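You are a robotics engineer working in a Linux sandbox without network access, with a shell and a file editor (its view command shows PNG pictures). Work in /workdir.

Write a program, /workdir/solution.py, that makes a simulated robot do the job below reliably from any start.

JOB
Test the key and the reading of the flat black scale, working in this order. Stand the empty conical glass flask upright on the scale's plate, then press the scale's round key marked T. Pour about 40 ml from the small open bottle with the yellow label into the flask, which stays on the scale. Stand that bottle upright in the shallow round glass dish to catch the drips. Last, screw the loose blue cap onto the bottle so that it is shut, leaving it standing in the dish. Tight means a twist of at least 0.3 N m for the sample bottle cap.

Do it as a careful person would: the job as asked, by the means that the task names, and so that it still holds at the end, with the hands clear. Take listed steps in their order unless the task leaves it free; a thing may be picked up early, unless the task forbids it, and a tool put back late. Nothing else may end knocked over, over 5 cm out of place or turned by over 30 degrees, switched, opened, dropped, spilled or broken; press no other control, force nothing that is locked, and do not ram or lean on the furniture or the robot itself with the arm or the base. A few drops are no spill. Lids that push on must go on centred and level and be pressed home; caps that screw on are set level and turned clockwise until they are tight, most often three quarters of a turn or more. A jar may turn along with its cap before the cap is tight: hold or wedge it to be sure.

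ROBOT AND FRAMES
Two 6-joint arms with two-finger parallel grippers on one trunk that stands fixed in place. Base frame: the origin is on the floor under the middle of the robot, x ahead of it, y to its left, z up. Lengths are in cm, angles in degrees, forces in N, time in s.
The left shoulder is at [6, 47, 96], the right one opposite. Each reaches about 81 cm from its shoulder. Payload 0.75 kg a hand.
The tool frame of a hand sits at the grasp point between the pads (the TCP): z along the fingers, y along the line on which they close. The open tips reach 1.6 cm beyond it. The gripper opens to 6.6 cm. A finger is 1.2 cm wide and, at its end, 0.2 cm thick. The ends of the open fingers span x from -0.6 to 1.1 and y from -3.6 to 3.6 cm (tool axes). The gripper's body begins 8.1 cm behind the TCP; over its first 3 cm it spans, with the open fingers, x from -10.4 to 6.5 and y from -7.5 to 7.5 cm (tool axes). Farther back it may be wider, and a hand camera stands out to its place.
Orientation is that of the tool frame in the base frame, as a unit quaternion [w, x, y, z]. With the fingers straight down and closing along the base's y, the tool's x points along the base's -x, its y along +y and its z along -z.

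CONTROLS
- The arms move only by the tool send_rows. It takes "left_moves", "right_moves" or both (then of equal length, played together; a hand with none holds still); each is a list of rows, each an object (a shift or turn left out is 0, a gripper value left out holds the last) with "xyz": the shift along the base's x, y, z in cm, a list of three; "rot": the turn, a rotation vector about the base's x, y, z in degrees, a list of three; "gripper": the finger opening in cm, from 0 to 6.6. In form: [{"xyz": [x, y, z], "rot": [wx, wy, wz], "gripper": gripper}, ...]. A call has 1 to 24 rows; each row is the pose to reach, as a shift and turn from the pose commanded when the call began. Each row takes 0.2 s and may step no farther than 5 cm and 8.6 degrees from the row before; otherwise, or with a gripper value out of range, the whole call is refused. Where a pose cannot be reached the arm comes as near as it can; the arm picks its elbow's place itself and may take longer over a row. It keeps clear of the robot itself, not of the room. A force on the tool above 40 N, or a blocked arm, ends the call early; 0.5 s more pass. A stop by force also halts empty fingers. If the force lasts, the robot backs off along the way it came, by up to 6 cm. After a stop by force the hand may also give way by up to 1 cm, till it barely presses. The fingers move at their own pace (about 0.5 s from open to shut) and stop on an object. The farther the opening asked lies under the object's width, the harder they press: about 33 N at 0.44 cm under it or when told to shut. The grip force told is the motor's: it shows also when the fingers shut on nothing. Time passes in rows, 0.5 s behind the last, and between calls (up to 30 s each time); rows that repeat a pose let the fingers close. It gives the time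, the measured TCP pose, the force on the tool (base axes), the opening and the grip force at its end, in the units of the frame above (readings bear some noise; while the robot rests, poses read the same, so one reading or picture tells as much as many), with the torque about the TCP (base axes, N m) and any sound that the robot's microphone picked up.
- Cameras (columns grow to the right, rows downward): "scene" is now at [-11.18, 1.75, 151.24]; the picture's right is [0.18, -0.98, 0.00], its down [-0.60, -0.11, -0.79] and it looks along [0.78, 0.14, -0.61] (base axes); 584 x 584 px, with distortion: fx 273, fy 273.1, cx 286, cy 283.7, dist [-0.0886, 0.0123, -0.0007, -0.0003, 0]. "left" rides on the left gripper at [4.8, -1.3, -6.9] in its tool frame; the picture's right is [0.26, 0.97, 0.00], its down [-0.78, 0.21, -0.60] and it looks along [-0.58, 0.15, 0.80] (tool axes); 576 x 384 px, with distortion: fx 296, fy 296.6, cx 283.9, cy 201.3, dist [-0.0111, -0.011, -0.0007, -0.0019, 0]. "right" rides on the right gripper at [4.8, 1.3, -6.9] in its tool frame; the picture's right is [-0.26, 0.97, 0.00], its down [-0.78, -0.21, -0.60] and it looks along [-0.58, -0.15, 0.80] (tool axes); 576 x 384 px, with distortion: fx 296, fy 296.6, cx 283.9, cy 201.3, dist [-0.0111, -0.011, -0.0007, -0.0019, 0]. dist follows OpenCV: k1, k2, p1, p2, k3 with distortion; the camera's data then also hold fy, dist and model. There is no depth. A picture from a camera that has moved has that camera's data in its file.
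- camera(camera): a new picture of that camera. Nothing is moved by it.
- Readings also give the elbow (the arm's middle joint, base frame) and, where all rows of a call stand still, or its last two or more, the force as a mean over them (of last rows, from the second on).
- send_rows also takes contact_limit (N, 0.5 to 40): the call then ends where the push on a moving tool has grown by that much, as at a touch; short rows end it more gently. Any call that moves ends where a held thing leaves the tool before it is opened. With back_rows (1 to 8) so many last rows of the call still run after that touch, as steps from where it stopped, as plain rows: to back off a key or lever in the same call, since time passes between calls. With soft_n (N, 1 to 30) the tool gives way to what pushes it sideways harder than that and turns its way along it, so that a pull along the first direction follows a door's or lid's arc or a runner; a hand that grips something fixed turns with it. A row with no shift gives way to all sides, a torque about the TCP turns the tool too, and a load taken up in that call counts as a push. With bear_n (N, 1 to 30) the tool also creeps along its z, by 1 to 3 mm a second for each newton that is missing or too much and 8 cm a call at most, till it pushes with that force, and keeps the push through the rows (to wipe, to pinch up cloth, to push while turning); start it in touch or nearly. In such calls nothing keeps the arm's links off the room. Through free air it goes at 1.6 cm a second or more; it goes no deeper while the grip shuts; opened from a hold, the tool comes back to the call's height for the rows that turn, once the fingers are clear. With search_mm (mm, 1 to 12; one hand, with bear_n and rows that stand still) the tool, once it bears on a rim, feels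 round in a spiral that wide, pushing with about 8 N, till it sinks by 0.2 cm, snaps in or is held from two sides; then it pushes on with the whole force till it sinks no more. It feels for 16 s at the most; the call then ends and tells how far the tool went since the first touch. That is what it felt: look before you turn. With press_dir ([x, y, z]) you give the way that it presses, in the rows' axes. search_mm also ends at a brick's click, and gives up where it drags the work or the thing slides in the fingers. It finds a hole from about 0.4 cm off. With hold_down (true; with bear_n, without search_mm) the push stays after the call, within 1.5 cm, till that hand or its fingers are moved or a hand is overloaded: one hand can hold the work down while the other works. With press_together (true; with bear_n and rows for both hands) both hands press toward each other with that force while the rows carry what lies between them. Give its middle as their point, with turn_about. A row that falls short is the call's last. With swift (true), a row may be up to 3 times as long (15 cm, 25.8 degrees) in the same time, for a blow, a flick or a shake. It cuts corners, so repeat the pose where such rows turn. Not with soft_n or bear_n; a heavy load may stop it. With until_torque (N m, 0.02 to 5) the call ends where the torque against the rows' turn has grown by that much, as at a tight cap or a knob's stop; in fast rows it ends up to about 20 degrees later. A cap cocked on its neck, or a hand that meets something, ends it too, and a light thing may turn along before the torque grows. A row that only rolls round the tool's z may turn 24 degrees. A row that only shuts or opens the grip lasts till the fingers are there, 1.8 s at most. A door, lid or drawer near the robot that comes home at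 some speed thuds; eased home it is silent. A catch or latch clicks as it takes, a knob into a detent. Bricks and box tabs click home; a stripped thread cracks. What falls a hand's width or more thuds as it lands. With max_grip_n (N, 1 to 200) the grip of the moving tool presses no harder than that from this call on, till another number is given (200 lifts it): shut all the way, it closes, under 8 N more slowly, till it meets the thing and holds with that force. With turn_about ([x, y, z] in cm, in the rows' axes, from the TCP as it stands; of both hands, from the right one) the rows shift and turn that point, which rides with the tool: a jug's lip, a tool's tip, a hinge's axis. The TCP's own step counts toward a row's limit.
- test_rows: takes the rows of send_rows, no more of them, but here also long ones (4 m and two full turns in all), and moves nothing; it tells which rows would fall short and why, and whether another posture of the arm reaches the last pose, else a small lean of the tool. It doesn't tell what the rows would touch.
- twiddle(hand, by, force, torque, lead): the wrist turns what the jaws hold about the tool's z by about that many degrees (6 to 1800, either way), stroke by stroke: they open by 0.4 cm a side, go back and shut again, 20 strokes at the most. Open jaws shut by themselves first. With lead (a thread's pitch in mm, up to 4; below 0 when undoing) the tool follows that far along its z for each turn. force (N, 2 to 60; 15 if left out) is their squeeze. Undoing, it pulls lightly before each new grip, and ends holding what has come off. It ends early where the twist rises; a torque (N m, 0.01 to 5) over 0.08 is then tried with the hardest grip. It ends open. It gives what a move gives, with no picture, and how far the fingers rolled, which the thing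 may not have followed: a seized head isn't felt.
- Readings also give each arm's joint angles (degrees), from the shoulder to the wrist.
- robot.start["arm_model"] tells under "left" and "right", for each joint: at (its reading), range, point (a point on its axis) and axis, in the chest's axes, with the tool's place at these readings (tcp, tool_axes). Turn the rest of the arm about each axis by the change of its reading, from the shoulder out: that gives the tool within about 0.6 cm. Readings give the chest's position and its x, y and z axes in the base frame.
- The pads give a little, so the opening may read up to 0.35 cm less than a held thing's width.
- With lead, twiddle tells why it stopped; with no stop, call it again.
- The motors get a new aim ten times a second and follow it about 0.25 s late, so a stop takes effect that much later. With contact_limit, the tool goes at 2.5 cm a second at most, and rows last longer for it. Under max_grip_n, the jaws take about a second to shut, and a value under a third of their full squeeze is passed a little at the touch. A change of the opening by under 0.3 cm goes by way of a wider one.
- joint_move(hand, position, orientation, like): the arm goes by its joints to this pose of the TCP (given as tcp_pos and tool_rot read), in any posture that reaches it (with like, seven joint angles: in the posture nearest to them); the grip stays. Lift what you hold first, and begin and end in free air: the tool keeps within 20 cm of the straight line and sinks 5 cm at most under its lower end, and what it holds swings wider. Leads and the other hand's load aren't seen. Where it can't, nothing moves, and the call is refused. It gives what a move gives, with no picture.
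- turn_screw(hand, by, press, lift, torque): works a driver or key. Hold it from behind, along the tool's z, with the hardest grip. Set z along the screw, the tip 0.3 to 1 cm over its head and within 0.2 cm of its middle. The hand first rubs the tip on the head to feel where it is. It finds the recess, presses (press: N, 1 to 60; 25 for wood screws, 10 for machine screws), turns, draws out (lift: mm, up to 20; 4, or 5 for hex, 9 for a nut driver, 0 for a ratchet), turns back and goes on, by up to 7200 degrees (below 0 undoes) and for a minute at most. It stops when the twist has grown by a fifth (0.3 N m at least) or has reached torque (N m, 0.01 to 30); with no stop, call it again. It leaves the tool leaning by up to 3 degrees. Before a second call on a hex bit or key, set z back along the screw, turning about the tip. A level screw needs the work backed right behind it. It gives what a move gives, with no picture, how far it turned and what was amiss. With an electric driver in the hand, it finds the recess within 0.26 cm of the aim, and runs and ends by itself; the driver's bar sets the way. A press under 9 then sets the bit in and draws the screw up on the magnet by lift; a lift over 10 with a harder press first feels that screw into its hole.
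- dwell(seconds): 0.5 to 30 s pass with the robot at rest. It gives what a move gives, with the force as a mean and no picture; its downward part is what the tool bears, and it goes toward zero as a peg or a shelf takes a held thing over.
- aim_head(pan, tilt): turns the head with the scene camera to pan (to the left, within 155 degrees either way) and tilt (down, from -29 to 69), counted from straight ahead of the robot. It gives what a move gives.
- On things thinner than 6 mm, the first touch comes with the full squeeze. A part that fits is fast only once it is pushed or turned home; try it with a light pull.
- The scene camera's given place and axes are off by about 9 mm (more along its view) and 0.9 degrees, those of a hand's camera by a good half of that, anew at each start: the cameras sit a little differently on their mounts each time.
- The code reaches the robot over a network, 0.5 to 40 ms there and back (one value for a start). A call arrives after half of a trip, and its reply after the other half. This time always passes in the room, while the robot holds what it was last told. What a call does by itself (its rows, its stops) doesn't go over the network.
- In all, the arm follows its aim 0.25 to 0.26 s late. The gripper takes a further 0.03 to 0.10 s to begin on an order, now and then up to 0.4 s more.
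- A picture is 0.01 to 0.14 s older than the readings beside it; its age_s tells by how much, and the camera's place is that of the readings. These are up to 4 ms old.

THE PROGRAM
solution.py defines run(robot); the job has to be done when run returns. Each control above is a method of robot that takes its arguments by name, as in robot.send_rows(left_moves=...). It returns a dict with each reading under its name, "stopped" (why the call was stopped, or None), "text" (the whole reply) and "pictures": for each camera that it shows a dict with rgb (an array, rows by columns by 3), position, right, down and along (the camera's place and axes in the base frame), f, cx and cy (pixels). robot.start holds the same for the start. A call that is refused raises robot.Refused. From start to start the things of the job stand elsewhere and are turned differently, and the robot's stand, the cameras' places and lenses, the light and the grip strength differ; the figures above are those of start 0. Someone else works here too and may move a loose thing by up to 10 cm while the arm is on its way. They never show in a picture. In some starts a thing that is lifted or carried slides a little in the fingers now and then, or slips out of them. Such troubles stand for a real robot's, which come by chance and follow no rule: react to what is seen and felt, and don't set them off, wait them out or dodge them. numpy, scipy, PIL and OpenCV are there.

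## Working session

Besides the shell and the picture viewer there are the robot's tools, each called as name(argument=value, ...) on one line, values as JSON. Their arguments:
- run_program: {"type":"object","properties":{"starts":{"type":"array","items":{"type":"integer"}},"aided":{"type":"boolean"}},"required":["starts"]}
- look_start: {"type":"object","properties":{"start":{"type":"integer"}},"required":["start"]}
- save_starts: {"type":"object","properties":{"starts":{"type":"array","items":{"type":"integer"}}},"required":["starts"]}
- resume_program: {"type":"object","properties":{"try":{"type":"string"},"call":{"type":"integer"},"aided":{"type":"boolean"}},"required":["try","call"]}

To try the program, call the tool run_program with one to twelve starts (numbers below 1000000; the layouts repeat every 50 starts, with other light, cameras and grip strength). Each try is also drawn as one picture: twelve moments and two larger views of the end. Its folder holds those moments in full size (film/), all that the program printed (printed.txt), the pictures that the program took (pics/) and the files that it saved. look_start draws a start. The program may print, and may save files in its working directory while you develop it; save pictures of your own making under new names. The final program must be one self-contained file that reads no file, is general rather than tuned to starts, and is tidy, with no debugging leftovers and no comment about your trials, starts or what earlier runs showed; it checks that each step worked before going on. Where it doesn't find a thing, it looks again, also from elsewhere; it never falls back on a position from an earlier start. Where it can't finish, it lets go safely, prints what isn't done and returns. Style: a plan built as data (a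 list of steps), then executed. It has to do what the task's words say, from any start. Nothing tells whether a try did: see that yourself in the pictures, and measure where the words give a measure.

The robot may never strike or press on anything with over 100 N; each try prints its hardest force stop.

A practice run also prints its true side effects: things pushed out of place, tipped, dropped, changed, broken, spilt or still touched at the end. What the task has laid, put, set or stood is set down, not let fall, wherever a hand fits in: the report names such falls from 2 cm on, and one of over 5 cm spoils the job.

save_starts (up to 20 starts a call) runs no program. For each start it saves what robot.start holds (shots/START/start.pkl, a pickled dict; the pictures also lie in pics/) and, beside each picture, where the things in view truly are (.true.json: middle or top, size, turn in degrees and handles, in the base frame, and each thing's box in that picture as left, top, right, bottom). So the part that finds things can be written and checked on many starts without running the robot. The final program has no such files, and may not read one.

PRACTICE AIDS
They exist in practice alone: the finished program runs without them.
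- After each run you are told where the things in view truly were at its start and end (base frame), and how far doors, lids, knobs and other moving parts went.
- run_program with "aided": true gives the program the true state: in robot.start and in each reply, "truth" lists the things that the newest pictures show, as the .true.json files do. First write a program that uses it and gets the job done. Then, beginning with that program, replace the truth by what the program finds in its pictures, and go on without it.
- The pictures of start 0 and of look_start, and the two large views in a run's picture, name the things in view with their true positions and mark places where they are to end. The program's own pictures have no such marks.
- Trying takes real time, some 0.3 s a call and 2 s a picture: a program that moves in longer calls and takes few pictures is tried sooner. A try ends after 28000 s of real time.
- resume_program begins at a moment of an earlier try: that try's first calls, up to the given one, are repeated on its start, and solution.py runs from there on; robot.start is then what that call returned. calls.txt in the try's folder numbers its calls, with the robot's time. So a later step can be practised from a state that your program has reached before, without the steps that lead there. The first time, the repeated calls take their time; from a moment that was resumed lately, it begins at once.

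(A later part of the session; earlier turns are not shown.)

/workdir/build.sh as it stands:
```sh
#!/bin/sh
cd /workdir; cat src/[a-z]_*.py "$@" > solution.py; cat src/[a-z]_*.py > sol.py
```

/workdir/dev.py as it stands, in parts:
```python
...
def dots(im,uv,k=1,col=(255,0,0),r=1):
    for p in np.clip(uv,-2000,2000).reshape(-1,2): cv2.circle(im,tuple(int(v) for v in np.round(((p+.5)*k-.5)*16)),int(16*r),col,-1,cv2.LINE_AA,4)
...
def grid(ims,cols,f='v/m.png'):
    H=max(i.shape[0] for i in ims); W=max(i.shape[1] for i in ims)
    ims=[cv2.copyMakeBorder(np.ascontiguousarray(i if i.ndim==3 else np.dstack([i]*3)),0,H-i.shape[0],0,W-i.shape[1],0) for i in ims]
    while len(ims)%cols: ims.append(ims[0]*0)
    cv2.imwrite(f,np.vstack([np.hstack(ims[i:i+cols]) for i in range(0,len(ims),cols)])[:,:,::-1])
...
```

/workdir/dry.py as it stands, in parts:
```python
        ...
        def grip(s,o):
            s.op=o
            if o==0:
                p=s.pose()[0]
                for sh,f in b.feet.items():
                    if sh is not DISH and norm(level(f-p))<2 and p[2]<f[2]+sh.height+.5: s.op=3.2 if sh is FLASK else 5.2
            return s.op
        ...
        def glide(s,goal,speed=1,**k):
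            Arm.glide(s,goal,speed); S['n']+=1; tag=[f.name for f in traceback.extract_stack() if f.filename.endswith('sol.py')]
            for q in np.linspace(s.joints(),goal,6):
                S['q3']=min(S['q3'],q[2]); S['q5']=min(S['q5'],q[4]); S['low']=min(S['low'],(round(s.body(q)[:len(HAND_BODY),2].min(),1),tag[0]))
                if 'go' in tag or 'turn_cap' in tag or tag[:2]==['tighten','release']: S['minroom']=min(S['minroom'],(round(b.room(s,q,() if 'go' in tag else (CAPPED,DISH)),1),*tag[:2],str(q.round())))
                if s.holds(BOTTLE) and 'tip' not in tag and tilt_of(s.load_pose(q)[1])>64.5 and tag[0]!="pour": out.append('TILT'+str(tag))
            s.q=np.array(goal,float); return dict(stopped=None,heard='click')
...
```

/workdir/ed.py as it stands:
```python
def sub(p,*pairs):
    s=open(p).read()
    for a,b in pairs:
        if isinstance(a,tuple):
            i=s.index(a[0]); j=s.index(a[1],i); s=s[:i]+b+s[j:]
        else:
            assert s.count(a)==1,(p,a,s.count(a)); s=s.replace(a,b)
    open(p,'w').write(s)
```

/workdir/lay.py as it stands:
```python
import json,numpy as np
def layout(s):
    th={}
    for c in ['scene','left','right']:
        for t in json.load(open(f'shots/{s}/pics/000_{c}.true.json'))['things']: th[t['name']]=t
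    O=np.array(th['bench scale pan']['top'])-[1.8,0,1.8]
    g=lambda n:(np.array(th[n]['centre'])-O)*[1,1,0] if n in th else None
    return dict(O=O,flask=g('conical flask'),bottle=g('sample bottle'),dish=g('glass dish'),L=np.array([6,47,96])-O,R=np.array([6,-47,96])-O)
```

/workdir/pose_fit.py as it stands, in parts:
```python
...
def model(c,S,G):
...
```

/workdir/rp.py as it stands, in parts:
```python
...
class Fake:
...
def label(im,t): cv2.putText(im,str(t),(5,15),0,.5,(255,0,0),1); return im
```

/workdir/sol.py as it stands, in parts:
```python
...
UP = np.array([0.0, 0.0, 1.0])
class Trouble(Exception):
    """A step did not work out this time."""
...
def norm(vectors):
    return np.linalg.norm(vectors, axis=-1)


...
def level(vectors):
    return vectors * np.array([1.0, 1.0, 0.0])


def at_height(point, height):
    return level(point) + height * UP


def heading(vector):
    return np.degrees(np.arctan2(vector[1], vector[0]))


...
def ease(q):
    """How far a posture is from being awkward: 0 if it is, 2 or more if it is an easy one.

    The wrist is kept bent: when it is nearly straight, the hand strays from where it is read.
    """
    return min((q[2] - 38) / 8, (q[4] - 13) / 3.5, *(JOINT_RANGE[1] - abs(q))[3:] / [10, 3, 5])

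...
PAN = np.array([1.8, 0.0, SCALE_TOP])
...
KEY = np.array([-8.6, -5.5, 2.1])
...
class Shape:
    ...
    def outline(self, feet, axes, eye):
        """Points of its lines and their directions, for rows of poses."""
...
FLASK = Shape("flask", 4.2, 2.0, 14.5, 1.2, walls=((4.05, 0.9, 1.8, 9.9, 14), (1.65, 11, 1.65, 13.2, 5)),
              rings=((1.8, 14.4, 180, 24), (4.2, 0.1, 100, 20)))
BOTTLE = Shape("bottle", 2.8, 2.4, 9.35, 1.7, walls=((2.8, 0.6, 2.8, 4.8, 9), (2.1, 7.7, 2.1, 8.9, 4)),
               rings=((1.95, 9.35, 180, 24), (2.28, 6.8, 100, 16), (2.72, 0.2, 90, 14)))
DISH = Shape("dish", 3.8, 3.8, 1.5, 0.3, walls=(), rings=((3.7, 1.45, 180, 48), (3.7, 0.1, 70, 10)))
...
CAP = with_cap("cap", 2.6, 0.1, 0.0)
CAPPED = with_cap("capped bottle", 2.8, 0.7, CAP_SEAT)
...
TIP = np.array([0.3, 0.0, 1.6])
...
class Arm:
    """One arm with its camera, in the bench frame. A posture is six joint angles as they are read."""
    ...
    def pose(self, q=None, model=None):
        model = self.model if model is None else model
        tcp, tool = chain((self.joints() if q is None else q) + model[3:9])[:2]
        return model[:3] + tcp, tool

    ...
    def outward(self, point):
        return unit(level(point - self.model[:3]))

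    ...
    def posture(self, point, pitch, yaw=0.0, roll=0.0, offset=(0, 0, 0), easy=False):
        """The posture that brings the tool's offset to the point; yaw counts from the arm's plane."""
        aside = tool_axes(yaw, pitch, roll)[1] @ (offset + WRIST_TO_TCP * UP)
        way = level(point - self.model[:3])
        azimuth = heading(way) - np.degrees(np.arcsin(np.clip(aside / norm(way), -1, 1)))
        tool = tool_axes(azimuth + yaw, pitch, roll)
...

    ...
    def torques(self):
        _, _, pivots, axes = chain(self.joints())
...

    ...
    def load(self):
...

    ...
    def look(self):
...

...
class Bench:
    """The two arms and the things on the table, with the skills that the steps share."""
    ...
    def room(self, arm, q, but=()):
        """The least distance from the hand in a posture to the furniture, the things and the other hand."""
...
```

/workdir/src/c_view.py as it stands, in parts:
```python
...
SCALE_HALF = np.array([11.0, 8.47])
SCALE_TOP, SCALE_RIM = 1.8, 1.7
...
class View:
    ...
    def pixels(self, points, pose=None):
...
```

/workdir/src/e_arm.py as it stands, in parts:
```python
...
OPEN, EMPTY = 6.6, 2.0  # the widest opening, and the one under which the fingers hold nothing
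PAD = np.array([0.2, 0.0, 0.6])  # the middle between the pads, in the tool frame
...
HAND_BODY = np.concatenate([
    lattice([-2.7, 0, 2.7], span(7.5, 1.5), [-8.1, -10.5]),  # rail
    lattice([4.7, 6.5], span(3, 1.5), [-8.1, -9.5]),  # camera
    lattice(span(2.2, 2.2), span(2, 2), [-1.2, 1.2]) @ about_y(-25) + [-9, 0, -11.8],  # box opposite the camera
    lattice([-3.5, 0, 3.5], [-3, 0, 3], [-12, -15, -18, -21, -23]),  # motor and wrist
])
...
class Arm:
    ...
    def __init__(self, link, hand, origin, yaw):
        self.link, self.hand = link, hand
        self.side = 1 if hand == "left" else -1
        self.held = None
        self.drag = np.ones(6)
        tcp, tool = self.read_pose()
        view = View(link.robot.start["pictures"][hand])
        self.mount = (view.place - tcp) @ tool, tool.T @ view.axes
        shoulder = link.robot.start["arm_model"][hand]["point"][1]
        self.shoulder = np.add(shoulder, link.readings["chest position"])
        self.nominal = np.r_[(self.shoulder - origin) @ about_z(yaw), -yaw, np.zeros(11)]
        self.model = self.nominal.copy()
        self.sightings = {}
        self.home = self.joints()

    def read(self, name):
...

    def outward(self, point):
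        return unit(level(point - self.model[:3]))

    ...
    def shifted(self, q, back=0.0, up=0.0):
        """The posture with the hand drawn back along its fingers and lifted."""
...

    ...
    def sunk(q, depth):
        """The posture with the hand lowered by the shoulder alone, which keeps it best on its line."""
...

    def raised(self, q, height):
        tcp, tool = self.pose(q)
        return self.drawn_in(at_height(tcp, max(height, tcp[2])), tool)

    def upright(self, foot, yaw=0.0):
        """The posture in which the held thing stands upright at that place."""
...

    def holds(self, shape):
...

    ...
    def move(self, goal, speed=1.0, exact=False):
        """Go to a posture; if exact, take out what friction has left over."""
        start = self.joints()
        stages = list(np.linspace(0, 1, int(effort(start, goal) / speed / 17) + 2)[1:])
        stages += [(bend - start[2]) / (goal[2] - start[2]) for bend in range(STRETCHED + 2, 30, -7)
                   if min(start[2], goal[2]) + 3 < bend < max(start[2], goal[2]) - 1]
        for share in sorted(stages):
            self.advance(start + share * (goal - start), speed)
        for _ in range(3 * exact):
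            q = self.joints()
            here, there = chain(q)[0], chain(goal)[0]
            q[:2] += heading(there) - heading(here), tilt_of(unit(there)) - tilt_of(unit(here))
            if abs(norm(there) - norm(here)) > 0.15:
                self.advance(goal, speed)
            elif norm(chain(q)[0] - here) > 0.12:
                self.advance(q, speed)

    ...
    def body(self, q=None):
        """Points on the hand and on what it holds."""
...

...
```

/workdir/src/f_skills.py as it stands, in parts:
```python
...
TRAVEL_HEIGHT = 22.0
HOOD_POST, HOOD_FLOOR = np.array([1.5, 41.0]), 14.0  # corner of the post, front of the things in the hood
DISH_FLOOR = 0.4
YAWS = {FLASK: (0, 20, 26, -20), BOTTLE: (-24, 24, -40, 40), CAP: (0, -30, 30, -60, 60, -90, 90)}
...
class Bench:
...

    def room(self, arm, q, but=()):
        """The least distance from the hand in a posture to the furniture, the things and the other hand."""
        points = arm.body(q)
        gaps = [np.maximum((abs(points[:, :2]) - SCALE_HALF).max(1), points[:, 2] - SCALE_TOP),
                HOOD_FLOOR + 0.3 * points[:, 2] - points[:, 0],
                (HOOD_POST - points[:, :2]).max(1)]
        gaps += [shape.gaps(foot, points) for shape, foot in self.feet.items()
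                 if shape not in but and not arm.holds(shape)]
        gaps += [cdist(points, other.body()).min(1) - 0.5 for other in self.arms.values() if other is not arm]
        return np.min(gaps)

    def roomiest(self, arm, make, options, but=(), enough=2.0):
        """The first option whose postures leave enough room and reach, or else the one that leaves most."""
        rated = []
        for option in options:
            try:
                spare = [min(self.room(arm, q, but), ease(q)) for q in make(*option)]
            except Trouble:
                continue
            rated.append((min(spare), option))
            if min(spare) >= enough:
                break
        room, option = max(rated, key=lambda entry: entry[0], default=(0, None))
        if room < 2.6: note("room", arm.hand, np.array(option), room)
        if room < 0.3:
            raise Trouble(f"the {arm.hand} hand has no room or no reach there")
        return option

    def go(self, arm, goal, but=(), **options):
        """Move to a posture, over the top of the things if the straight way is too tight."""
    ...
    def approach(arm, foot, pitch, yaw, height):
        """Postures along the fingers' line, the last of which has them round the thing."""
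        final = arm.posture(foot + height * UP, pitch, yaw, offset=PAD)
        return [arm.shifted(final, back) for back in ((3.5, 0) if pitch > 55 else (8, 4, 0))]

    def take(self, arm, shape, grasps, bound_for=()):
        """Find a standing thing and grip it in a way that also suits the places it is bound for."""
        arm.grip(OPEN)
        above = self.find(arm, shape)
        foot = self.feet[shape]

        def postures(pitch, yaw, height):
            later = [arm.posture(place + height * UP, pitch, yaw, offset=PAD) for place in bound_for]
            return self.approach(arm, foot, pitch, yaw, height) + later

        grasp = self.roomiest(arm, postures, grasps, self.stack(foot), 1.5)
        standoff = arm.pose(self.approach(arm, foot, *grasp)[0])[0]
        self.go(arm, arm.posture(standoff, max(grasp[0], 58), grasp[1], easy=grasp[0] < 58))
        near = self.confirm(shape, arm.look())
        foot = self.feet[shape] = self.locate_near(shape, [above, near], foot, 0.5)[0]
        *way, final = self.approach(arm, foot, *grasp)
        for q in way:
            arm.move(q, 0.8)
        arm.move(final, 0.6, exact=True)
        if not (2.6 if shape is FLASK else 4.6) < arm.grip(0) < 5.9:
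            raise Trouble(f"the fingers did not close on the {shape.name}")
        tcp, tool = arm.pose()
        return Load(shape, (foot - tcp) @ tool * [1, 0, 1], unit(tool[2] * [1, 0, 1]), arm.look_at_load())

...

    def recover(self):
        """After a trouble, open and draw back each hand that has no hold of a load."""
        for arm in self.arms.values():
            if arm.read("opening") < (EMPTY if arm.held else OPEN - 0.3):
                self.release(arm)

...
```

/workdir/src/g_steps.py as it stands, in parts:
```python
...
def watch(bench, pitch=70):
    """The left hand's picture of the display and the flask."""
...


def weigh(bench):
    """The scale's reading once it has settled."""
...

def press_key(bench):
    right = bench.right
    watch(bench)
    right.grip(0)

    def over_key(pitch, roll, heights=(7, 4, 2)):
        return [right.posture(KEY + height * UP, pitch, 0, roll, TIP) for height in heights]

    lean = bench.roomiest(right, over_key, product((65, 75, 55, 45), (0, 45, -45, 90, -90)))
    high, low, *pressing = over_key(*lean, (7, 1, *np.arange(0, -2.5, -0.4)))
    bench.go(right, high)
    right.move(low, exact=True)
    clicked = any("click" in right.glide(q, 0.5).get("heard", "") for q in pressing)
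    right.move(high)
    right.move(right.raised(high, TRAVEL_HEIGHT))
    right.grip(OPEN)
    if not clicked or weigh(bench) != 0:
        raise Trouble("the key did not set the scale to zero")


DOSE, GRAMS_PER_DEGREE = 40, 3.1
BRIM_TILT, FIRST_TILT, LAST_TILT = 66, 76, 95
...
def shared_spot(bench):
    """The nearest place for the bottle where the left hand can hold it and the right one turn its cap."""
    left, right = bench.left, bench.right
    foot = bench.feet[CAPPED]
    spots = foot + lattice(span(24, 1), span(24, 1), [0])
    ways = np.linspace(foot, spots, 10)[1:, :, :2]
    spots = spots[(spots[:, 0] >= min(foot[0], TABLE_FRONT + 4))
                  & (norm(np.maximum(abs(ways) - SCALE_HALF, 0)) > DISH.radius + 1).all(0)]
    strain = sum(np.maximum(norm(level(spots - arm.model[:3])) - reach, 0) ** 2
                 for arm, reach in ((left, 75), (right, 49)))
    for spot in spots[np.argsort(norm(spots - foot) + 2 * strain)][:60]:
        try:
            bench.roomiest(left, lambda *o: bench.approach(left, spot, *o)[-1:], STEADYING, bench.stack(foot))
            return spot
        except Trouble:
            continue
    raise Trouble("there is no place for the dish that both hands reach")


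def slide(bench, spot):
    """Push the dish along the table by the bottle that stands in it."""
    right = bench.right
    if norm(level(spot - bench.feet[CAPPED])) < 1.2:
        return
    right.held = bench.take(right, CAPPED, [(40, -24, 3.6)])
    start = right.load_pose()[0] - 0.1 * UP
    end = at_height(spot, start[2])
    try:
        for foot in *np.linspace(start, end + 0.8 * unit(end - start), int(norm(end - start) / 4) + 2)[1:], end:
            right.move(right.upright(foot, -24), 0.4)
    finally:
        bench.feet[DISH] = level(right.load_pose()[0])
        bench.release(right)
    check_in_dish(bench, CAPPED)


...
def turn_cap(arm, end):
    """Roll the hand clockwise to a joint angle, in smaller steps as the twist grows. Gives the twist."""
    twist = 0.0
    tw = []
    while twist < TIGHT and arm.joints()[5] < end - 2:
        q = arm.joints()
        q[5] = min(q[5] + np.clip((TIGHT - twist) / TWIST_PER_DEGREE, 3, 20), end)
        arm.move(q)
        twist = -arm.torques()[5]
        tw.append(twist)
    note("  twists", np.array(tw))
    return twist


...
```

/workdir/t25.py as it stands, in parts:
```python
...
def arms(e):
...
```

View /workdir/runs/033_start33/film.png

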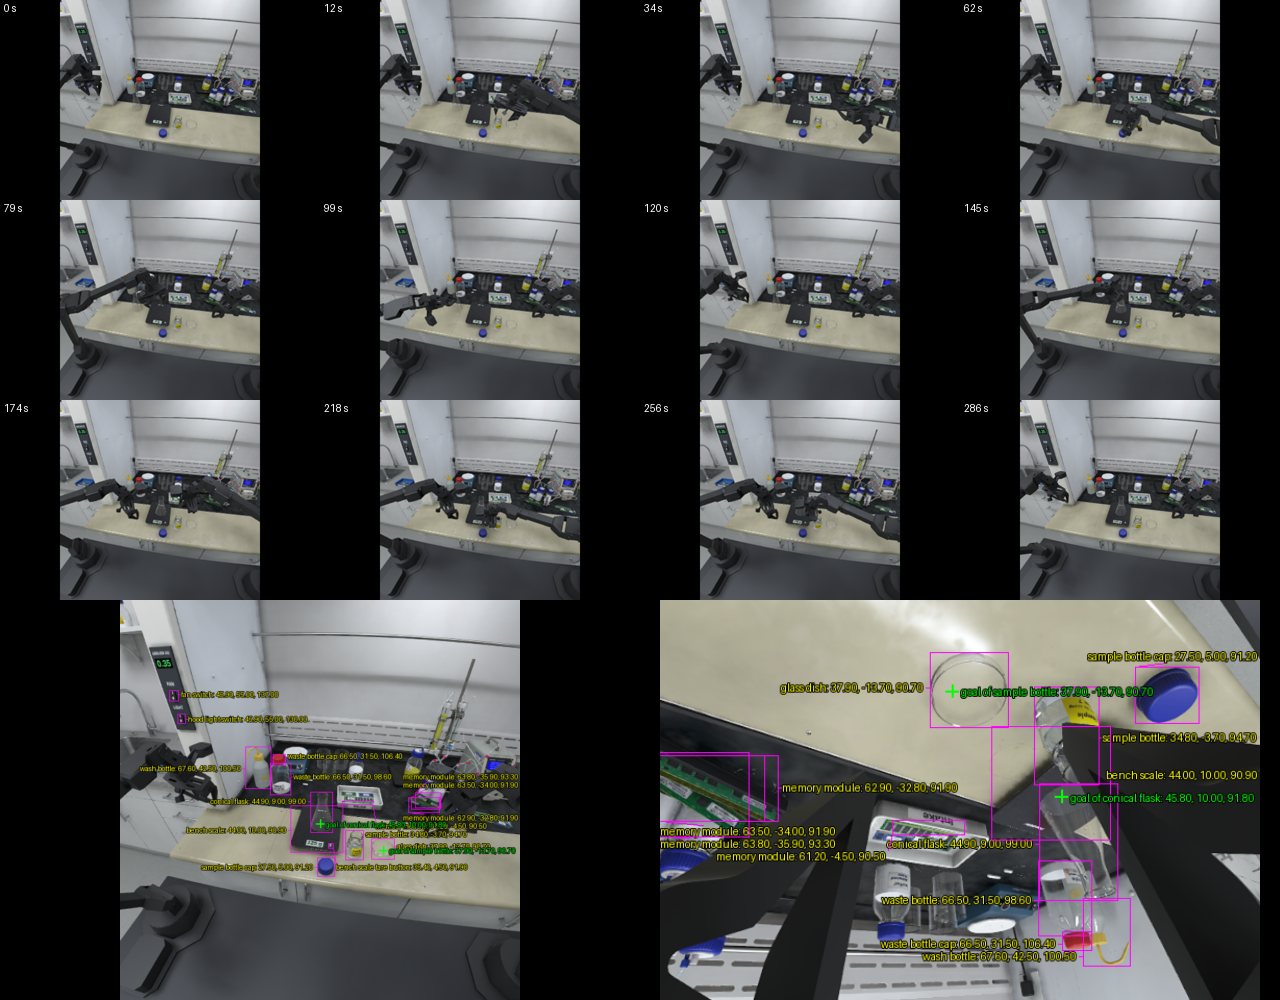

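```bash
cd /workdir && ./build.sh devtail.py && cat > t32.py <<'E'
from rp import *
from lay import layout
import sol
from sol import *
np.set_printoptions(precision=1,suppress=True,linewidth=200)
start=pickle.load(open('shots/0/start.pkl','rb'))
class A(Arm):
    q=None; op=0
    def joints(s): return Arm.joints(s) if s.q is None else s.q.copy()
    def read(s,n): return s.op if n=='opening' else Arm.read(s,n)
def mk(s):
    l=layout(s); rb=Fake(); rb.start=dict(start); b=Bench(rb)
    for h in('left','right'): b.arms[h]=A(b.link,h,l['O'],0)
    right=b.right
    spot = PAN - np.clip(norm(level(PAN - right.model[:3])) - 68, 0, 3.6) * right.outward(PAN)
    b.feet={FLASK:spot,BOTTLE:l['bottle'],DISH:l['dish'],CAP:np.array([-16.5,-5,0])}
    return l,b
if __name__=='__main__':
  sol.SCALE_HALF=np.array([0,0.]); 
  for s in range(40):
    l,b=mk(s)
    if l['bottle'] is None: continue
    o=[]
    for a in (b.right,b.left):
        R=[]
        for pitch,yaw,roll in product((75,65,55,45,35),(0,20,-20),(0,45,-45,90,-90)):
            try: qs=[a.posture(KEY+h*UP,pitch,yaw,roll,TIP) for h in (7,3,-.3)]
            except Trouble: continue
            R.append((round(min(3,*[min(b.room(a,q),ease(q)) for q in qs]),1),-abs(yaw),pitch,yaw,roll))
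        o.append(np.array(max(R)))
    print(s,l['O'][:2],'bottle',l['bottle'][:2],'dish',l['dish'][:2],'R',o[0][[0,2,3,4]],'L',o[1][[0,2,3,4]],'%.0f'%norm(level(KEY-l['L'])))
E
python t32.py
```

```text
0 [54.  5.] bottle [ -4.3 -27.8] dish [-15.4 -20.2] R [ 3 55 20 45] L [ 2.4 55.   0.  45. ] 62
1 [ 49. -10.] bottle [  2.8 -23.6] dish [-13.4 -16.6] R [ 3. 75.  0. 90.] L [  1.9  35.  -20.   90. ] 71
2 [54.  5.] bottle [  1.3 -22.5] dish [-16.9 -20.5] R [ 3 55 20 45] L [ 2.4 55.   0.  45. ] 62
3 [44.  5.] bottle [  6.5 -28.8] dish [-15.4 -30.1] R [ 3 65  0 90] L [  3  65 -20  90] 56
4 [49.  0.] bottle [  0.9 -22.6] dish [-12.3 -20.3] R [ 3 75  0 90] L [  3.  45. -20.  90.] 63
5 [49. 10.] bottle [  6.5 -23. ] dish [ -8.3 -17.9] R [ 3 55 20 90] L [  2.7  65.    0.  -90. ] 55
6 [49. 10.] bottle [ -0.3 -20.9] dish [-12.7 -31.3] R [ 3 55 20  0] L [  2.7  65.    0.  -90. ] 55
7 [49.  5.] bottle [  4.9 -22.5] dish [-16.4 -15.3] R [ 3 65  0 90] L [ 2.8 65.   0.  45. ] 59
8 [44.  0.] bottle [  3.5 -25.5] dish [-13.3 -15.9] R [ 3 75  0 90] L [  3  55 -20  90] 60
9 [49.  0.] bottle [  5. -19.] dish [-11.9 -25.2] R [ 3 75  0 90] L [  3.  45. -20.  90.] 63
10 [44.  5.] bottle [  6.5 -23.5] dish [-14.5 -19.4] R [ 3 65  0 90] L [  3  65 -20  90] 56
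11 [49.  5.] bottle [  1.8 -14.6] dish [-16.9 -23.7] R [ 3 65  0 45] L [ 2.8 65.   0.  45. ] 59
12 [59.  0.] bottle [  3.7 -29.6] dish [-12.2 -27.6] R [ 2.9 55.  20.  45. ] L [  2.4  35.  -20.  -90. ] 69
13 [49.  0.] bottle [  1.2 -16.9] dish [ -4.5 -26.2] R [ 3 75  0 45] L [  3.  45. -20.  90.] 63
14 [49.  0.] bottle [ -1.  -21.5] dish [-12.5 -17.9] R [ 3 75  0 90] L [  3.  45. -20.  90.] 63
15 [59.  0.] bottle [ -2.1 -28.7] dish [-11.3 -22.7] R [ 2.9 55.  20.  45. ] L [  2.4  35.  -20.  -90. ] 69
16 [54. -5.] bottle [  1.7 -28.4] dish [ -7.4 -23.4] R [ 3. 75.  0. 90.] L [  2.8  35.  -20.  -90. ] 70
17 [44. 10.] bottle [  1.2 -24.5] dish [-15.2 -28.7] R [ 3 55 20 90] L [  2.9  65.    0.  -90. ] 52
18 [44.  5.] bottle [  6.6 -22.9] dish [-15.7 -15.1] R [ 3 65  0 90] L [  3  65 -20  90] 56
19 [54. -5.] bottle [  4.8 -15.1] dish [ -8.5 -29.8] R [ 3. 75.  0. 90.] L [  2.8  35.  -20.  -90. ] 70
20 [54.  5.] bottle [  5.8 -26.3] dish [-10.6 -19.5] R [ 3 55 20 45] L [ 2.4 55.   0.  45. ] 62
21 [44. -5.] bottle [  6.7 -15.2] dish [-14.8 -23.5] R [ 3 75  0 90] L [  3  45 -20  90] 65
22 [54.  5.] bottle [  5.8 -25.8] dish [-10.4 -30.5] R [ 3 55 20 45] L [ 2.4 55.   0.  45. ] 62
23 [44.  5.] bottle [  2.2 -29.3] dish [-17.1 -19.5] R [ 3 65  0 90] L [  3  65 -20  90] 56
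24 [44.  5.] bottle [  3.7 -14.6] dish [ -9.8 -32.4] R [ 3 65  0 90] L [  3  65 -20  90] 56
25 [44. -5.] bottle [  2.3 -19.4] dish [-11.4 -18.2] R [ 3 75  0 90] L [  3  45 -20  90] 65
26 [44. 10.] bottle [  3.7 -24.2] dish [ -8.4 -15.1] R [ 2.8 65.   0.  90. ] L [  2.9  65.    0.  -90. ] 52
27 [54.  5.] bottle [ -7.1 -14.7] dish [  1.  -26.3] R [  1.8  55.  -20.   90. ] L [ 2.4 55.   0.  45. ] 62
28 [44.  5.] bottle [  5.9 -14. ] dish [-17.9 -21.8] R [ 3 65  0 90] L [  3  65 -20  90] 56
29 [49.  5.] bottle [ -4.8 -15.5] dish [-10.5 -31.8] R [  2.6  65.  -20.   45. ] L [ 2.8 65.   0.  45. ] 59
30 [44. -5.] bottle [  4.2 -13.2] dish [ -7.9 -22.2] R [ 3 75  0 90] L [  3  45 -20  90] 65
31 [54.  5.] bottle [  2.2 -24.5] dish [-16.8 -29.3] R [ 3 55 20 45] L [ 2.4 55.   0.  45. ] 62
32 [54.  5.] bottle [  2.1 -29.2] dish [-14.9 -19.4] R [ 3 55 20 45] L [ 2.4 55.   0.  45. ] 62
33 [44. 10.] bottle [ -9.3 -13.8] dish [ -6.1 -23.7] R [  0.1  65.  -20.   90. ] L [  2.9  65.    0.  -90. ] 52
34 [49.  0.] bottle [ -6.3 -16. ] dish [ -5.8 -31.6] R [ 2.9 75.   0.  90. ] L [  3.  45. -20.  90.] 63
35 [ 49. -10.] bottle [  6.  -24.6] dish [ -7.1 -25.9] R [ 3. 75.  0. 90.] L [  1.9  35.  -20.   90. ] 71
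36 [54.  5.] bottle [  6.8 -22. ] dish [ -8.5 -20.1] R [ 3 55 20 45] L [ 2.4 55.   0.  45. ] 62
37 [64.  5.] bottle [  3.9 -22.8] dish [-11.9 -24.6] R [ 2.3 45.   0.  45. ] L [  2.1  35.  -20.  -45. ] 69
38 [49.  0.] bottle [ -3.  -19.8] dish [-18.1 -26.9] R [ 3 75  0 45] L [  3.  45. -20.  90.] 63
39 [49.  5.] bottle [  3.9 -14.4] dish [ -0.5 -28.2] R [ 3 65  0 90] L [ 2.8 65.   0.  45. ] 59
```

```bash
cd /workdir && cat > t33.py <<'E'
from t25 import *
np.set_printoptions(precision=2,suppress=True,linewidth=200)
L=load(sys.argv[1]); ims=[]
for i,e in enumerate(L):
    if int(sys.argv[2])<=i<int(sys.argv[3]):
        A=arms(e); a=A['left']; p,t=a.pose(); print(i+1,e['tag'],a.joints(),p,a.torques()[1:5])
        if e['name']=='camera':
            v=A[e['args']['camera']].look(); print('   cam',v.place); im=np.ascontiguousarray(v.rgb.astype(np.uint8))
            f=e['bench']['feet']['capped bottle']; dots(im,v.pixels(CAPPED.outline(f[None],UP,v.place)[0][0])); ims.append(label(im,i+1))
grid(ims[:6],2)
E
python t33.py 033_start37 291 312; grep sightings runs/033_start37/notes.txt
```

```text
292 tighten/take/find/look_at/go [-57.91  18.56  64.81  -1.11  80.98  -1.2 ] [-31.37  -0.87  16.61] [ 3.72  1.7   0.03 -0.42]
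293 tighten/take/find/look_at [-57.91  18.56  64.81  -1.11  80.98  -1.2 ] [-31.37  -0.87  16.61] [ 3.72  1.7   0.03 -0.42]
   cam [-35.29   3.51  21.33]
294 tighten/take/go [-52.18  32.51  65.27 -13.9   52.27  24.5 ] [-23.58  -8.43   6.91] [-2.43  0.81  0.07  0.46]
295 tighten/take [-52.18  32.51  65.27 -13.9   52.27  24.5 ] [-23.58  -8.43   6.91] [-2.43  0.81  0.07  0.46]
   cam [-26.62  -2.15   9.76]
296 tighten/take [-50.51  36.02  70.99 -67.7   39.39  76.4 ] [-26.15 -15.37   8.51] [-2.45 -1.66  0.09  0.41]
297 tighten/take [ -48.7    39.95   76.8  -121.9    26.19  128.1 ] [-18.45 -14.84   7.55] [-2.21 -1.21  0.02  0.4 ]
298 tighten/take [ -50.28   47.9    63.66 -113.51   22.29  118.4 ] [-17.21 -18.44   6.43] [-3.    1.03 -0.1   0.42]
299 tighten/take [ -50.56   50.83   57.75 -108.31   21.37  112.1 ] [-16.6  -19.67   6.75] [-3.73  0.48 -0.07  0.41]
300 tighten/take [-51.23  50.64  49.71 -98.5   20.4  101.8 ] [-16.47 -21.15  12.38] [ 2.16  1.54 -0.06  0.26]
301 tighten/take [ -51.34   54.64   50.23 -100.11   20.08  103.6 ] [-16.34 -21.33   6.87] [-2.92 -0.5  -0.07  0.25]
302 tighten/take [-51.82  54.46  44.47 -93.42  19.03  96.  ] [-16.1  -22.23  11.08] [ 1.86  1.19  0.1  -0.02]
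303 tighten/take [-51.84  57.84  44.88 -94.52  19.35  97.6 ] [-16.16 -22.37   6.38] [-2.24 -1.16  0.09 -0.12]
304 tighten/take [-51.85  58.98  44.85 -92.82  19.33  96.2 ] [-16.2  -22.34   4.7 ] [-3.79 -0.9  -0.07 -0.  ]
305 tighten/take [-51.81  57.7   44.05 -92.22  19.31  95.3 ] [-16.06 -22.42   6.99] [ 5.44  2.23 -0.06  0.06]
306 tighten/take [-51.85  59.56  43.97 -93.12  19.34  96.  ] [-16.09 -22.47   4.69] [-3.43 -1.36  0.17 -0.08]
307 tighten/take/grip [-51.86  59.55  43.95 -92.82  19.33  95.7 ] [-16.11 -22.48   4.68] [-3.6  -1.16 -0.05 -0.14]
308 tighten/take/look_at_load [-51.86  59.55  43.95 -92.82  19.33  95.7 ] [-16.11 -22.48   4.68] [-3.6  -1.16 -0.05 -0.14]
   cam [-19.17 -16.27   1.69]
309 tighten/take/grip [-51.86  59.57  43.91 -92.73  19.31  95.6 ] [-16.1  -22.48   4.68] [-3.41 -1.08 -0.05 -0.12]
310 tighten/take/find/look_at/go [-51.86  59.58  43.89 -92.71  19.34  95.6 ] [-16.1  -22.48   4.68] [-2.99 -0.97 -0.08 -0.06]
311 tighten/take/find/look_at [-51.86  59.58  43.89 -92.71  19.34  95.6 ] [-16.1  -22.48   4.68] [-2.99 -0.97 -0.08 -0.06]
   cam [-28.52 -27.99  21.89]
312 recover/release [-51.83  59.54  43.8  -91.81  19.35  94.7 ] [-16.08 -22.46   4.71] [-0.14  0.69 -0.09 -0.07]
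19 43s sightings 6 [-3.6   2.08 -0.07 -0.95  0.05  0.27 -0.96 -0.8  -1.44  0.3   0.61 -0.   -0.24 -0.19  0.12]
44 96s sightings 6 [-1.32  1.97  0.1  -1.48  0.09  0.24  0.87  0.35  0.83 -0.33  0.37  0.93 -0.13 -0.02 -0.3 ]
```

View /workdir/v/m.png

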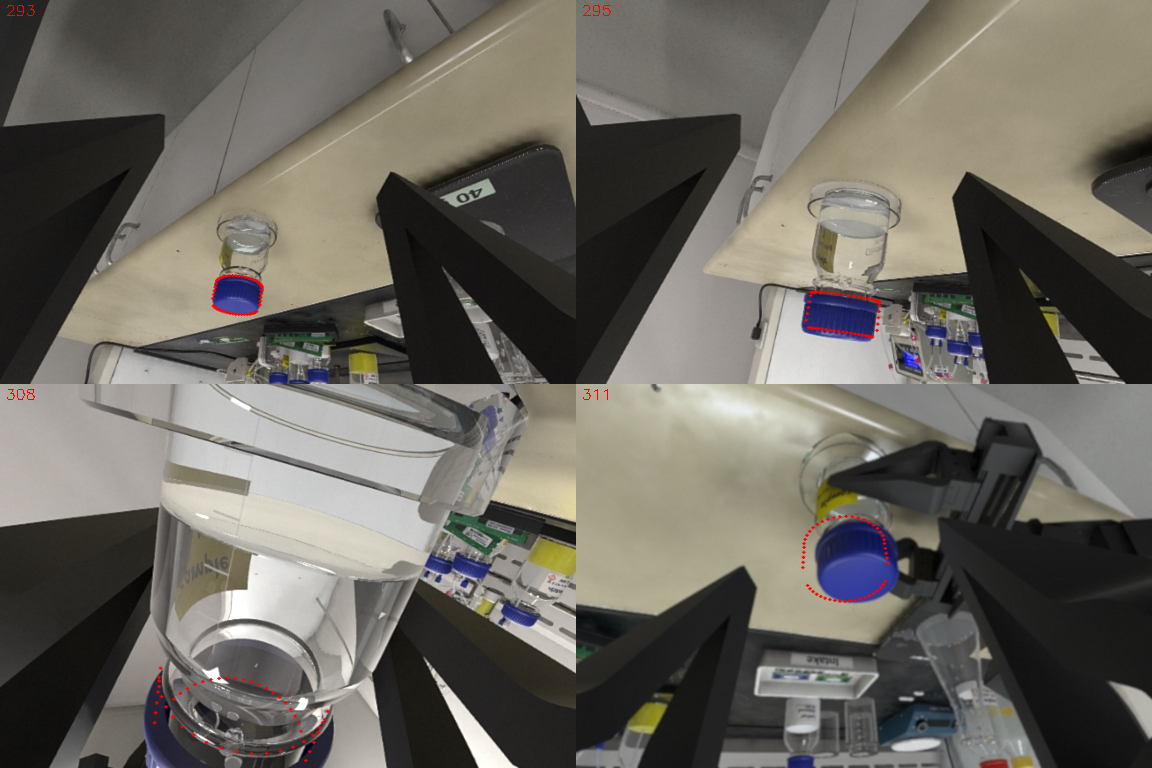

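```bash
cd /workdir && cp -r src src_v2
python - <<'E'
from ed import sub
sub('src/f_skills.py',
(('    def room(self','    def roomiest'),'''    def room(self, arm, q, but=()):
        """The least distance from the hand in a posture to the furniture, the things and the other hand."""
        points = arm.body(q)
        over_scale = points[:len(HAND_BODY)] if "key" in but else points
        gaps = [np.maximum((abs(over_scale[:, :2]) - SCALE_HALF).max(1), over_scale[:, 2] - SCALE_TOP),
                HOOD_FLOOR + 0.3 * points[:, 2] - points[:, 0],
                (HOOD_POST - points[:, :2]).max(1)]
        gaps += [shape.gaps(foot, points) for shape, foot in self.feet.items()
                 if shape not in but and not arm.holds(shape)]
        gaps += [cdist(points, other.body()).min(1) - 0.5 for other in self.arms.values() if other is not arm]
        return np.concatenate(gaps).min()

'''),
(('        """Postures along the fingers\' line','    def take'),'''        """Postures from one where the camera sees the thing to one that has the fingers round it."""
        final = arm.posture(foot + height * UP, pitch, yaw, offset=PAD)
        way = arm.ways_out(final)[::-1]
        if len(way) > 1:
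            standoff = arm.pose(way[0])[0]
            way.insert(0, arm.posture(at_height(standoff, max(standoff[2], 10)), 58, yaw, easy=True))
        return way + [final]

'''),
(('        standoff = arm.pose(self.approach','        near = '),'''        self.go(arm, self.approach(arm, foot, *grasp)[0])
'''),
('*way, final = self.approach(arm, foot, *grasp)','*way, final = self.approach(arm, foot, *grasp)[-3:]'),
(('        q = arm.joints()\n        for back in','    def recover'),'''        for q in arm.ways_out(arm.joints()):
            arm.move(q, 0.6)

'''))
sub('src/e_arm.py',
('        self.home = self.joints()\n',''),
('    def raised(self','''    def ways_out(self, q):
        """Postures that take the open fingers off a thing: upward if they point down, else backward."""
        return [self.sunk(q, -3.5)] if self.pose(q)[1][2, 2] < -0.82 else [self.shifted(q, 4), self.shifted(q, 8)]

    def raised(self'''),
('    def outward(self','''    def yaw(self):
        """How far the fingers point out of the arm's plane."""
        return heading(self.pose()[1][:, 2]) - self.joints()[0] - self.model[3]

    def outward(self'''),
('for _ in range(3 * exact):','for trim in range(4 * exact):'),
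('if abs(norm(there) - norm(here)) > 0.15:','if trim < 2 and abs(norm(there) - norm(here)) > 0.15:'))
sub('src/g_steps.py',
(('def press_key','DOSE, GRAMS'),'''def press_key(bench):
    left = bench.left
    watch(bench)
    left.grip(0)

    def over_key(pitch, yaw, roll, heights=(7, 3, -0.3)):
        return [left.posture(KEY + height * UP, pitch, yaw, roll, TIP) for height in heights]

    lean = bench.roomiest(left, over_key, product((65, 55, 45, 35), (0, -20), (0, 45, -45, 90, -90)), ["key"])
    high, low, *pressing = over_key(*lean, (7, 1, *np.arange(0, -2.5, -0.4)))
    bench.go(left, high)
    left.move(low, exact=True)
    clicked = any("click" in left.glide(q, 0.5).get("heard", "") for q in pressing)
    left.move(high)
    left.move(left.raised(high, TRAVEL_HEIGHT))
    left.grip(OPEN)
    if not clicked or weigh(bench) != 0:
        raise Trouble("the key did not set the scale to zero")


'''),
('((left, 75), (right, 49))','((left, 74.5), (right, 50))'),
('''[(40, -24, 3.6)])
''','''product((40, 48), YAWS[BOTTLE], (3.6,)), [at_height(spot, DISH_FLOOR)])
    yaw = right.yaw()
'''),
('right.upright(foot, -24)','right.upright(foot, yaw)'))
E
sed -i 's/ways_out/way_out/' src/*.py; ./build.sh devtail.py; time python dry.py 0:40 2 | sort -n | cut -c1-330
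```

```text
0 n 148 q3 53 q5 17 0.7 tighten turn_cap [ 44.  20.  74.   1.  84. 120.] low 0.8 tighten | spot [0. 0. 0.] | room right [ 90.   -52.23   9.45] 0.9
1 n 189 q3 52 q5 17 0.7 tighten turn_cap [ 41.   3.  97.  -2.  80. 112.] low 0.8 tighten | room left [ 35 -20   0] 0.5 | spot [-2.  4.  0.] | room right [ 90.   -50.59   9.45] 0.9
2 n 147 q3 53 q5 17 0.7 tighten turn_cap [ 45.  17.  77.   1.  88. 118.] low 0.8 tighten | spot [0. 0. 0.] | room right [ 90.   -54.55   9.45] 0.9
3 n 150 q3 53 q5 17 0.7 tighten turn_cap [ 43.  -7. 109.   0.  79.  77.] low 0.8 tighten | spot [0. 1. 0.] | room right [ 90.   -61.9    9.45] 0.9
4 n 146 q3 58 q5 17 0.7 tighten turn_cap [ 41.  10.  88.  -0.  85. 118.] low 0.8 tighten | spot [0. 0. 0.] | room right [ 90.   -51.81   9.45] 0.9
5 n 173 q3 57 q5 17 0.7 tighten turn_cap [ 47.  30.  57.  -3.  92. 115.] low 0.8 tighten | spot [-1. -2.  0.] | room right [ 90.   -53.06   9.45] 0.9
6 n 145 q3 57 q5 17 0.7 tighten turn_cap [ 41.   9.  90.  -2.  83. 117.] low 0.8 tighten | spot [0. 0. 0.] | room right [ 90.   -51.65   9.45] 0.9
7 n 150 q3 53 q5 17 0.7 tighten turn_cap [ 54.  19.  75.  -5.  83. 127.] low 0.8 tighten | spot [0. 0. 0.] | room right [ 90.   -65.39   9.45] 0.9
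8 n 151 q3 56 q5 17 0.7 tighten turn_cap [ 51.   9.  90.   1.  78. 129.] low 0.8 tighten | spot [0. 0. 0.] | room right [ 90.   -65.93   9.45] 0.9
9 n 173 q3 59 q5 17 0.7 tighten turn_cap [ 40.   8.  90.   2.  85. 114.] low 0.8 tighten | spot [-1.  4.  0.] | room right [ 90.   -52.07   9.45] 0.9
10 n 151 q3 59 q5 17 0.7 tighten turn_cap [ 54.   9.  89.  -2.  85. 132.] low 0.8 tighten | spot [0. 0. 0.] | room right [ 90.   -69.25   9.45] 0.9
11 n 151 q3 48 q5 17 0.7 tighten turn_cap [ 46.   6.  94.   0.  80. 125.] low 0.8 tighten | spot [0. 0. 0.] | room right [ 90.   -61.22   9.45] 0.9
12 n 183 q3 52 q5 17 0.7 tighten turn_cap [ 37.  25.  66.  -3.  91. 109.] low 0.8 tighten | spot [-3. 10.  0.] | room right [ 90.   -42.8    9.45] 0.9
13 n 174 q3 58 q5 17 0.7 tighten turn_cap [ 38.  17.  77.   2.  87. 113.] low 0.8 tighten | spot [-4.  7.  0.] | room right [ 90.   -46.61   9.45] 0.9
14 n 146 q3 58 q5 17 0.7 tighten turn_cap [ 43.  13.  84.  -1.  82. 120.] low 0.8 tighten | spot [0. 0. 0.] | room right [ 90.   -53.97   9.45] 0.9
15 n 184 q3 52 q5 10 0.7 tighten turn_cap [ 38.  25.  66.  -3.  91. 107.] low 0.8 tighten | spot [-4.  5.  0.] | room right [ 90.   -42.88   9.45] 0.9
16 n 188 q3 48 q5 17 0.7 tighten turn_cap [ 38.  17.  78.  -2.  81. 109.] low 0.8 tighten | spot [-6.  9.  0.] | room right [ 90.   -46.31   9.45] 0.9
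17 n 153 q3 53 q5 17 0.7 tighten turn_cap [ 51.   2.  99.   0.  81. 128.] low 0.8 tighten | spot [0. 0. 0.] | room right [ 90.   -67.66   9.45] 0.9
18 n 150 q3 64 q5 17 0.7 tighten turn_cap [ 58.  15.  82.   2.  82. 141.] low 0.8 tighten | spot [0. 0. 0.] | room right [ 90.   -73.94   9.45] 0.9
19 n 193 q3 48 q5 11 0.7 tighten turn_cap [ 40.  10.  87.  -0.  85. 115.] low 0.8 tighten | spot [-8. 14.  0.] | room right [ 90.   -50.09   9.45] 0.9
20 n 149 q3 54 q5 17 0.7 tighten turn_cap [ 40.  29.  60.  -1.  90. 109.] low 0.8 tighten | spot [0. 0. 0.] | room right [ 90.   -45.15   9.45] 0.9
21 n 175 q3 54 q5 17 0.7 tighten turn_cap [ 45.  -7. 109.  -1.  78.  75.] low 0.8 tighten | spot [-1.  4.  0.] | room right [ 90.   -63.39   9.45] 0.9
22 n 175 q3 53 q5 17 0.7 tighten turn_cap [ 39.  17.  78.   2.  84. 112.] low 0.8 tighten | spot [-3.  6.  0.] | room right [ 90.   -46.24   9.45] 0.9
23 n 150 q3 59 q5 17 0.7 tighten turn_cap [ 57.   6.  93.   0.  81. 140.] low 0.8 tighten | spot [0. 0. 0.] | room right [ 90.   -74.54   9.45] 0.9
24 n 174 q3 58 q5 17 0.7 tighten turn_cap [ 42.   3.  97.  -2.  76. 118.] low 0.8 tighten | spot [-1.  5.  0.] | room right [ 90.   -56.     9.45] 0.9
25 n 156 q3 54 q5 17 0.7 tighten turn_cap [ 42.   0. 100.   1.  81.  67.] low 0.8 tighten | spot [0. 0. 0.] | room right [ 90.   -56.31   9.45] 0.9
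26 n 180 q3 52 q5 17 0.7 tighten turn_cap [ 55.  30.  58.   1.  92. 130.] low 0.8 tighten | spot [-1. -1.  0.] | room right [ 90.   -63.26   9.45] 0.9
27 n 179 q3 55 q5 17 0.7 tighten turn_cap [ 37.  31.  55.   1.  93. 105.] low 0.8 tighten | spot [-9.  5.  0.] | room right [ 90.   -40.47   9.45] 0.9
28 n 149 q3 59 q5 17 0.7 tighten turn_cap [ 56.   2.  99.  -4.  81. 139.] low 0.8 tighten | spot [0. 0. 0.] | room right [ 90.   -74.75   9.45] 0.9
29 n 181 q3 47 q5 17 0.7 tighten turn_cap [ 41.   6.  92.   3.  81. 118.] low 0.8 tighten | spot [-3.  5.  0.] | room right [ 90.   -52.55   9.45] 0.9
30 n 182 q3 54 q5 17 0.7 tighten turn_cap [ 43.   4.  96.   1.  75. 117.] low 0.8 tighten | spot [-2.  5.  0.] | room right [ 90.   -54.59   9.45] 0.9
31 n 176 q3 53 q5 17 0.7 tighten turn_cap [ 39.  10.  89.   2.  80. 116.] low 0.8 tighten | spot [0. 3. 0.] | room right [ 90.   -50.17   9.45] 0.9
32 n 146 q3 53 q5 17 0.7 tighten turn_cap [ 45.  21.  71.   2.  87. 115.] low 0.8 tighten | spot [0. 0. 0.] | room right [ 90.   -51.88   9.45] 0.9
33 n 151 q3 53 q5 17 0.7 tighten turn_cap [ 46.  21.  72.   3.  87. 117.] low 0.8 tighten | spot [0. 0. 0.] | room right [ 90.   -54.25   9.45] 0.9
34 n 178 q3 57 q5 18 0.7 tighten turn_cap [ 40.  12.  85.  -1.  89. 109.] low 0.8 tighten | spot [-5. 11.  0.] | room right [ 90.   -49.13   9.45] 0.9
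35 n 178 q3 56 q5 17 0.7 tighten turn_cap [ 42.   2.  99.  -1.  77. 123.] low 0.8 tighten | spot [-9. 13.  0.] | room right [ 90.   -56.05   9.45] 0.9
36 n 154 q3 53 q5 17 0.7 tighten turn_cap [ 40.  33.  53.   2.  94. 103.] low 0.8 tighten | spot [-1.  0.  0.] | room right [ 90.   -41.81   9.45] 0.9
37 n 205 q3 38 q5 17 0.7 tighten turn_cap [37. 33. 52. -0. 93. 46.] low 0.8 tighten | spot [-5.  3.  0.] | room right [ 90.   -34.29   9.45] 0.9
38 n 169 q3 55 q5 17 0.7 tighten turn_cap [ 42.  -3. 104.   1.  78.  70.] low 0.8 tighten | spot [0. 3. 0.] | room right [ 90.   -58.74   9.45] 0.9
39 n 183 q3 47 q5 17 0.7 tighten turn_cap [ 39.  27.  62.   2.  89. 105.] low 0.8 tighten | spot [-4.  6.  0.] | room right [ 90.   -42.05   9.45] 0.9
real	0m27.258s
user	0m53.657s
sys	0m0.252s
```

```bash
cd /workdir && grep -n "way_out\|def yaw" src/*.py && cat > t32b.py <<'E'
from t32 import *
for s in (1,35,16,19,12,37,21,4,0):
  for seed in range(3):
    l,b=mk(s); rng=np.random.default_rng(seed*100+s); o=[]
    for a in (b.left,b.right):
        a.model[3:9]+=rng.normal(0,[.7,.3,.3,2,2,2])*(seed>0)
        R=[]
        for pitch,yaw,roll in product((65,55,45,35),(0,-20,-30,20),(0,45,-45,90,-90)):
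            try: qs=[a.posture(KEY+h*UP,pitch,yaw,roll,TIP) for h in (7,3,-.3)]
            except Trouble: continue
            r=min(b.room(a,q,['key']) for q in qs); e=min(ease(q) for q in qs)
            R.append((round(min(2,r,e),1),-len(R),pitch,yaw,roll,r,e,*np.min(qs,0)[[2,4]]))
        o.append(np.array(max(R))[2:])
    print(s,l['O'][:2],'L',o[0],'R',o[1])
E
python t32b.py
```

```text
src/e_arm.py:116:    def yaw(self):
src/e_arm.py:154:    def way_out(self, q):
src/f_skills.py:143:        way = arm.way_out(final)[::-1]
src/f_skills.py:226:        for q in arm.way_out(arm.joints()):
1 [ 49. -10.] L [35.  20.  45.   1.5  1.7 51.7 26.3] R [65.   0.   0.   2.5  7.4 97.7 39.1]
1 [ 49. -10.] L [35.  20.  45.   1.5  1.7 51.5 26.9] R [65.   0.   0.   2.5  7.4 97.5 40.8]
1 [ 49. -10.] L [35.  20.  45.   1.5  1.8 52.4 22.9] R [65.   0.   0.   2.5  7.4 97.6 38.8]
35 [ 49. -10.] L [35.  20.  45.   1.5  1.7 51.7 26.3] R [65.   0.   0.   2.5  7.4 97.7 39.1]
35 [ 49. -10.] L [35.  20.  45.   1.5  1.7 51.8 20.9] R [65.   0.   0.   2.5  7.1 97.2 37.9]
35 [ 49. -10.] L [35.  20.  45.   1.5  1.7 51.2 29.6] R [65.   0.   0.   2.5  6.7 98.1 36.6]
16 [54. -5.] L [ 35.   20.  -45.    1.5   2.8  60.1  23.7] R [65.   0.   0.   2.5  5.1 78.9 45.2]
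16 [54. -5.] L [ 35.   20.  -45.    1.5   2.7  59.8  23.9] R [65.   0.   0.   2.5  5.1 79.1 42.4]
16 [54. -5.] L [ 35.   20.  -45.    1.5   2.7  59.7  22.5] R [65.   0.   0.   2.5  5.1 79.  40.9]
19 [54. -5.] L [ 35.   20.  -45.    1.5   2.8  60.1  23.7] R [65.   0.   0.   2.5  5.1 78.9 45.2]
19 [54. -5.] L [ 35.   20.  -45.    1.5   2.8  60.4  23.4] R [65.   0.   0.   2.5  5.1 78.7 45. ]
19 [54. -5.] L [ 35.   20.  -45.    1.5   2.7  59.8  26.2] R [65.   0.   0.   2.5  5.1 78.5 47.9]
12 [59.  0.] L [45.   0.  45.   2.   1.8 52.2 31.3] R [65.   0.  90.   2.7  2.  54.  54.1]
12 [59.  0.] L [45.   0.  45.   2.   1.8 52.4 33.2] R [65.   0.  90.   2.7  2.  54.1 53.5]
12 [59.  0.] L [45.   0.  45.   2.   1.7 51.9 29. ] R [65.   0.  90.   2.7  2.  54.3 56. ]
37 [64.  5.] L [ 45.    0.  -45.    2.1   1.9  53.4  30.9] R [45.   0.  45.   2.3  2.3 56.6 29.6]
37 [64.  5.] L [ 45.    0.  -45.    2.1   1.9  53.5  32. ] R [45.   0.  45.   2.3  2.4 57.2 26.4]
37 [64.  5.] L [ 45.    0.  -45.    2.1   1.9  53.   28.1] R [45.   0.  45.   2.3  2.3 56.4 27.8]
21 [44. -5.] L [55.   0.   0.   2.4  2.  53.7 42.7] R [65.   0.   0.   2.7  7.4 97.2 39.2]
21 [44. -5.] L [55.   0.   0.   2.4  2.  53.6 39.8] R [65.   0.   0.   2.7  7.3 96.4 40.4]
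21 [44. -5.] L [55.   0.   0.   2.4  2.  53.9 40.8] R [65.   0.   0.   2.7  7.4 97.6 39. ]
4 [49.  0.] L [55.   0.   0.   2.3  3.  61.7 39.7] R [65.   0.   0.   2.7  5.  78.3 45.4]
4 [49.  0.] L [55.   0.   0.   2.3  3.  61.9 39.7] R [65.   0.   0.   2.7  5.  78.4 43.3]
4 [49.  0.] L [55.   0.   0.   2.3  2.9 61.1 39.6] R [65.   0.   0.   2.7  5.1 78.9 48. ]
0 [54.  5.] L [55.   0.   0.   2.2  3.5 65.9 38.1] R [55.   0.   0.   2.3  3.8 68.7 37.1]
0 [54.  5.] L [55.   0.   0.   2.2  3.5 65.6 40.1] R [55.   0.   0.   2.3  3.8 68.4 32.6]
0 [54.  5.] L [55.   0.   0.   2.2  3.5 66.  36.1] R [55.   0.   0.   2.3  3.9 68.9 34.8]
```

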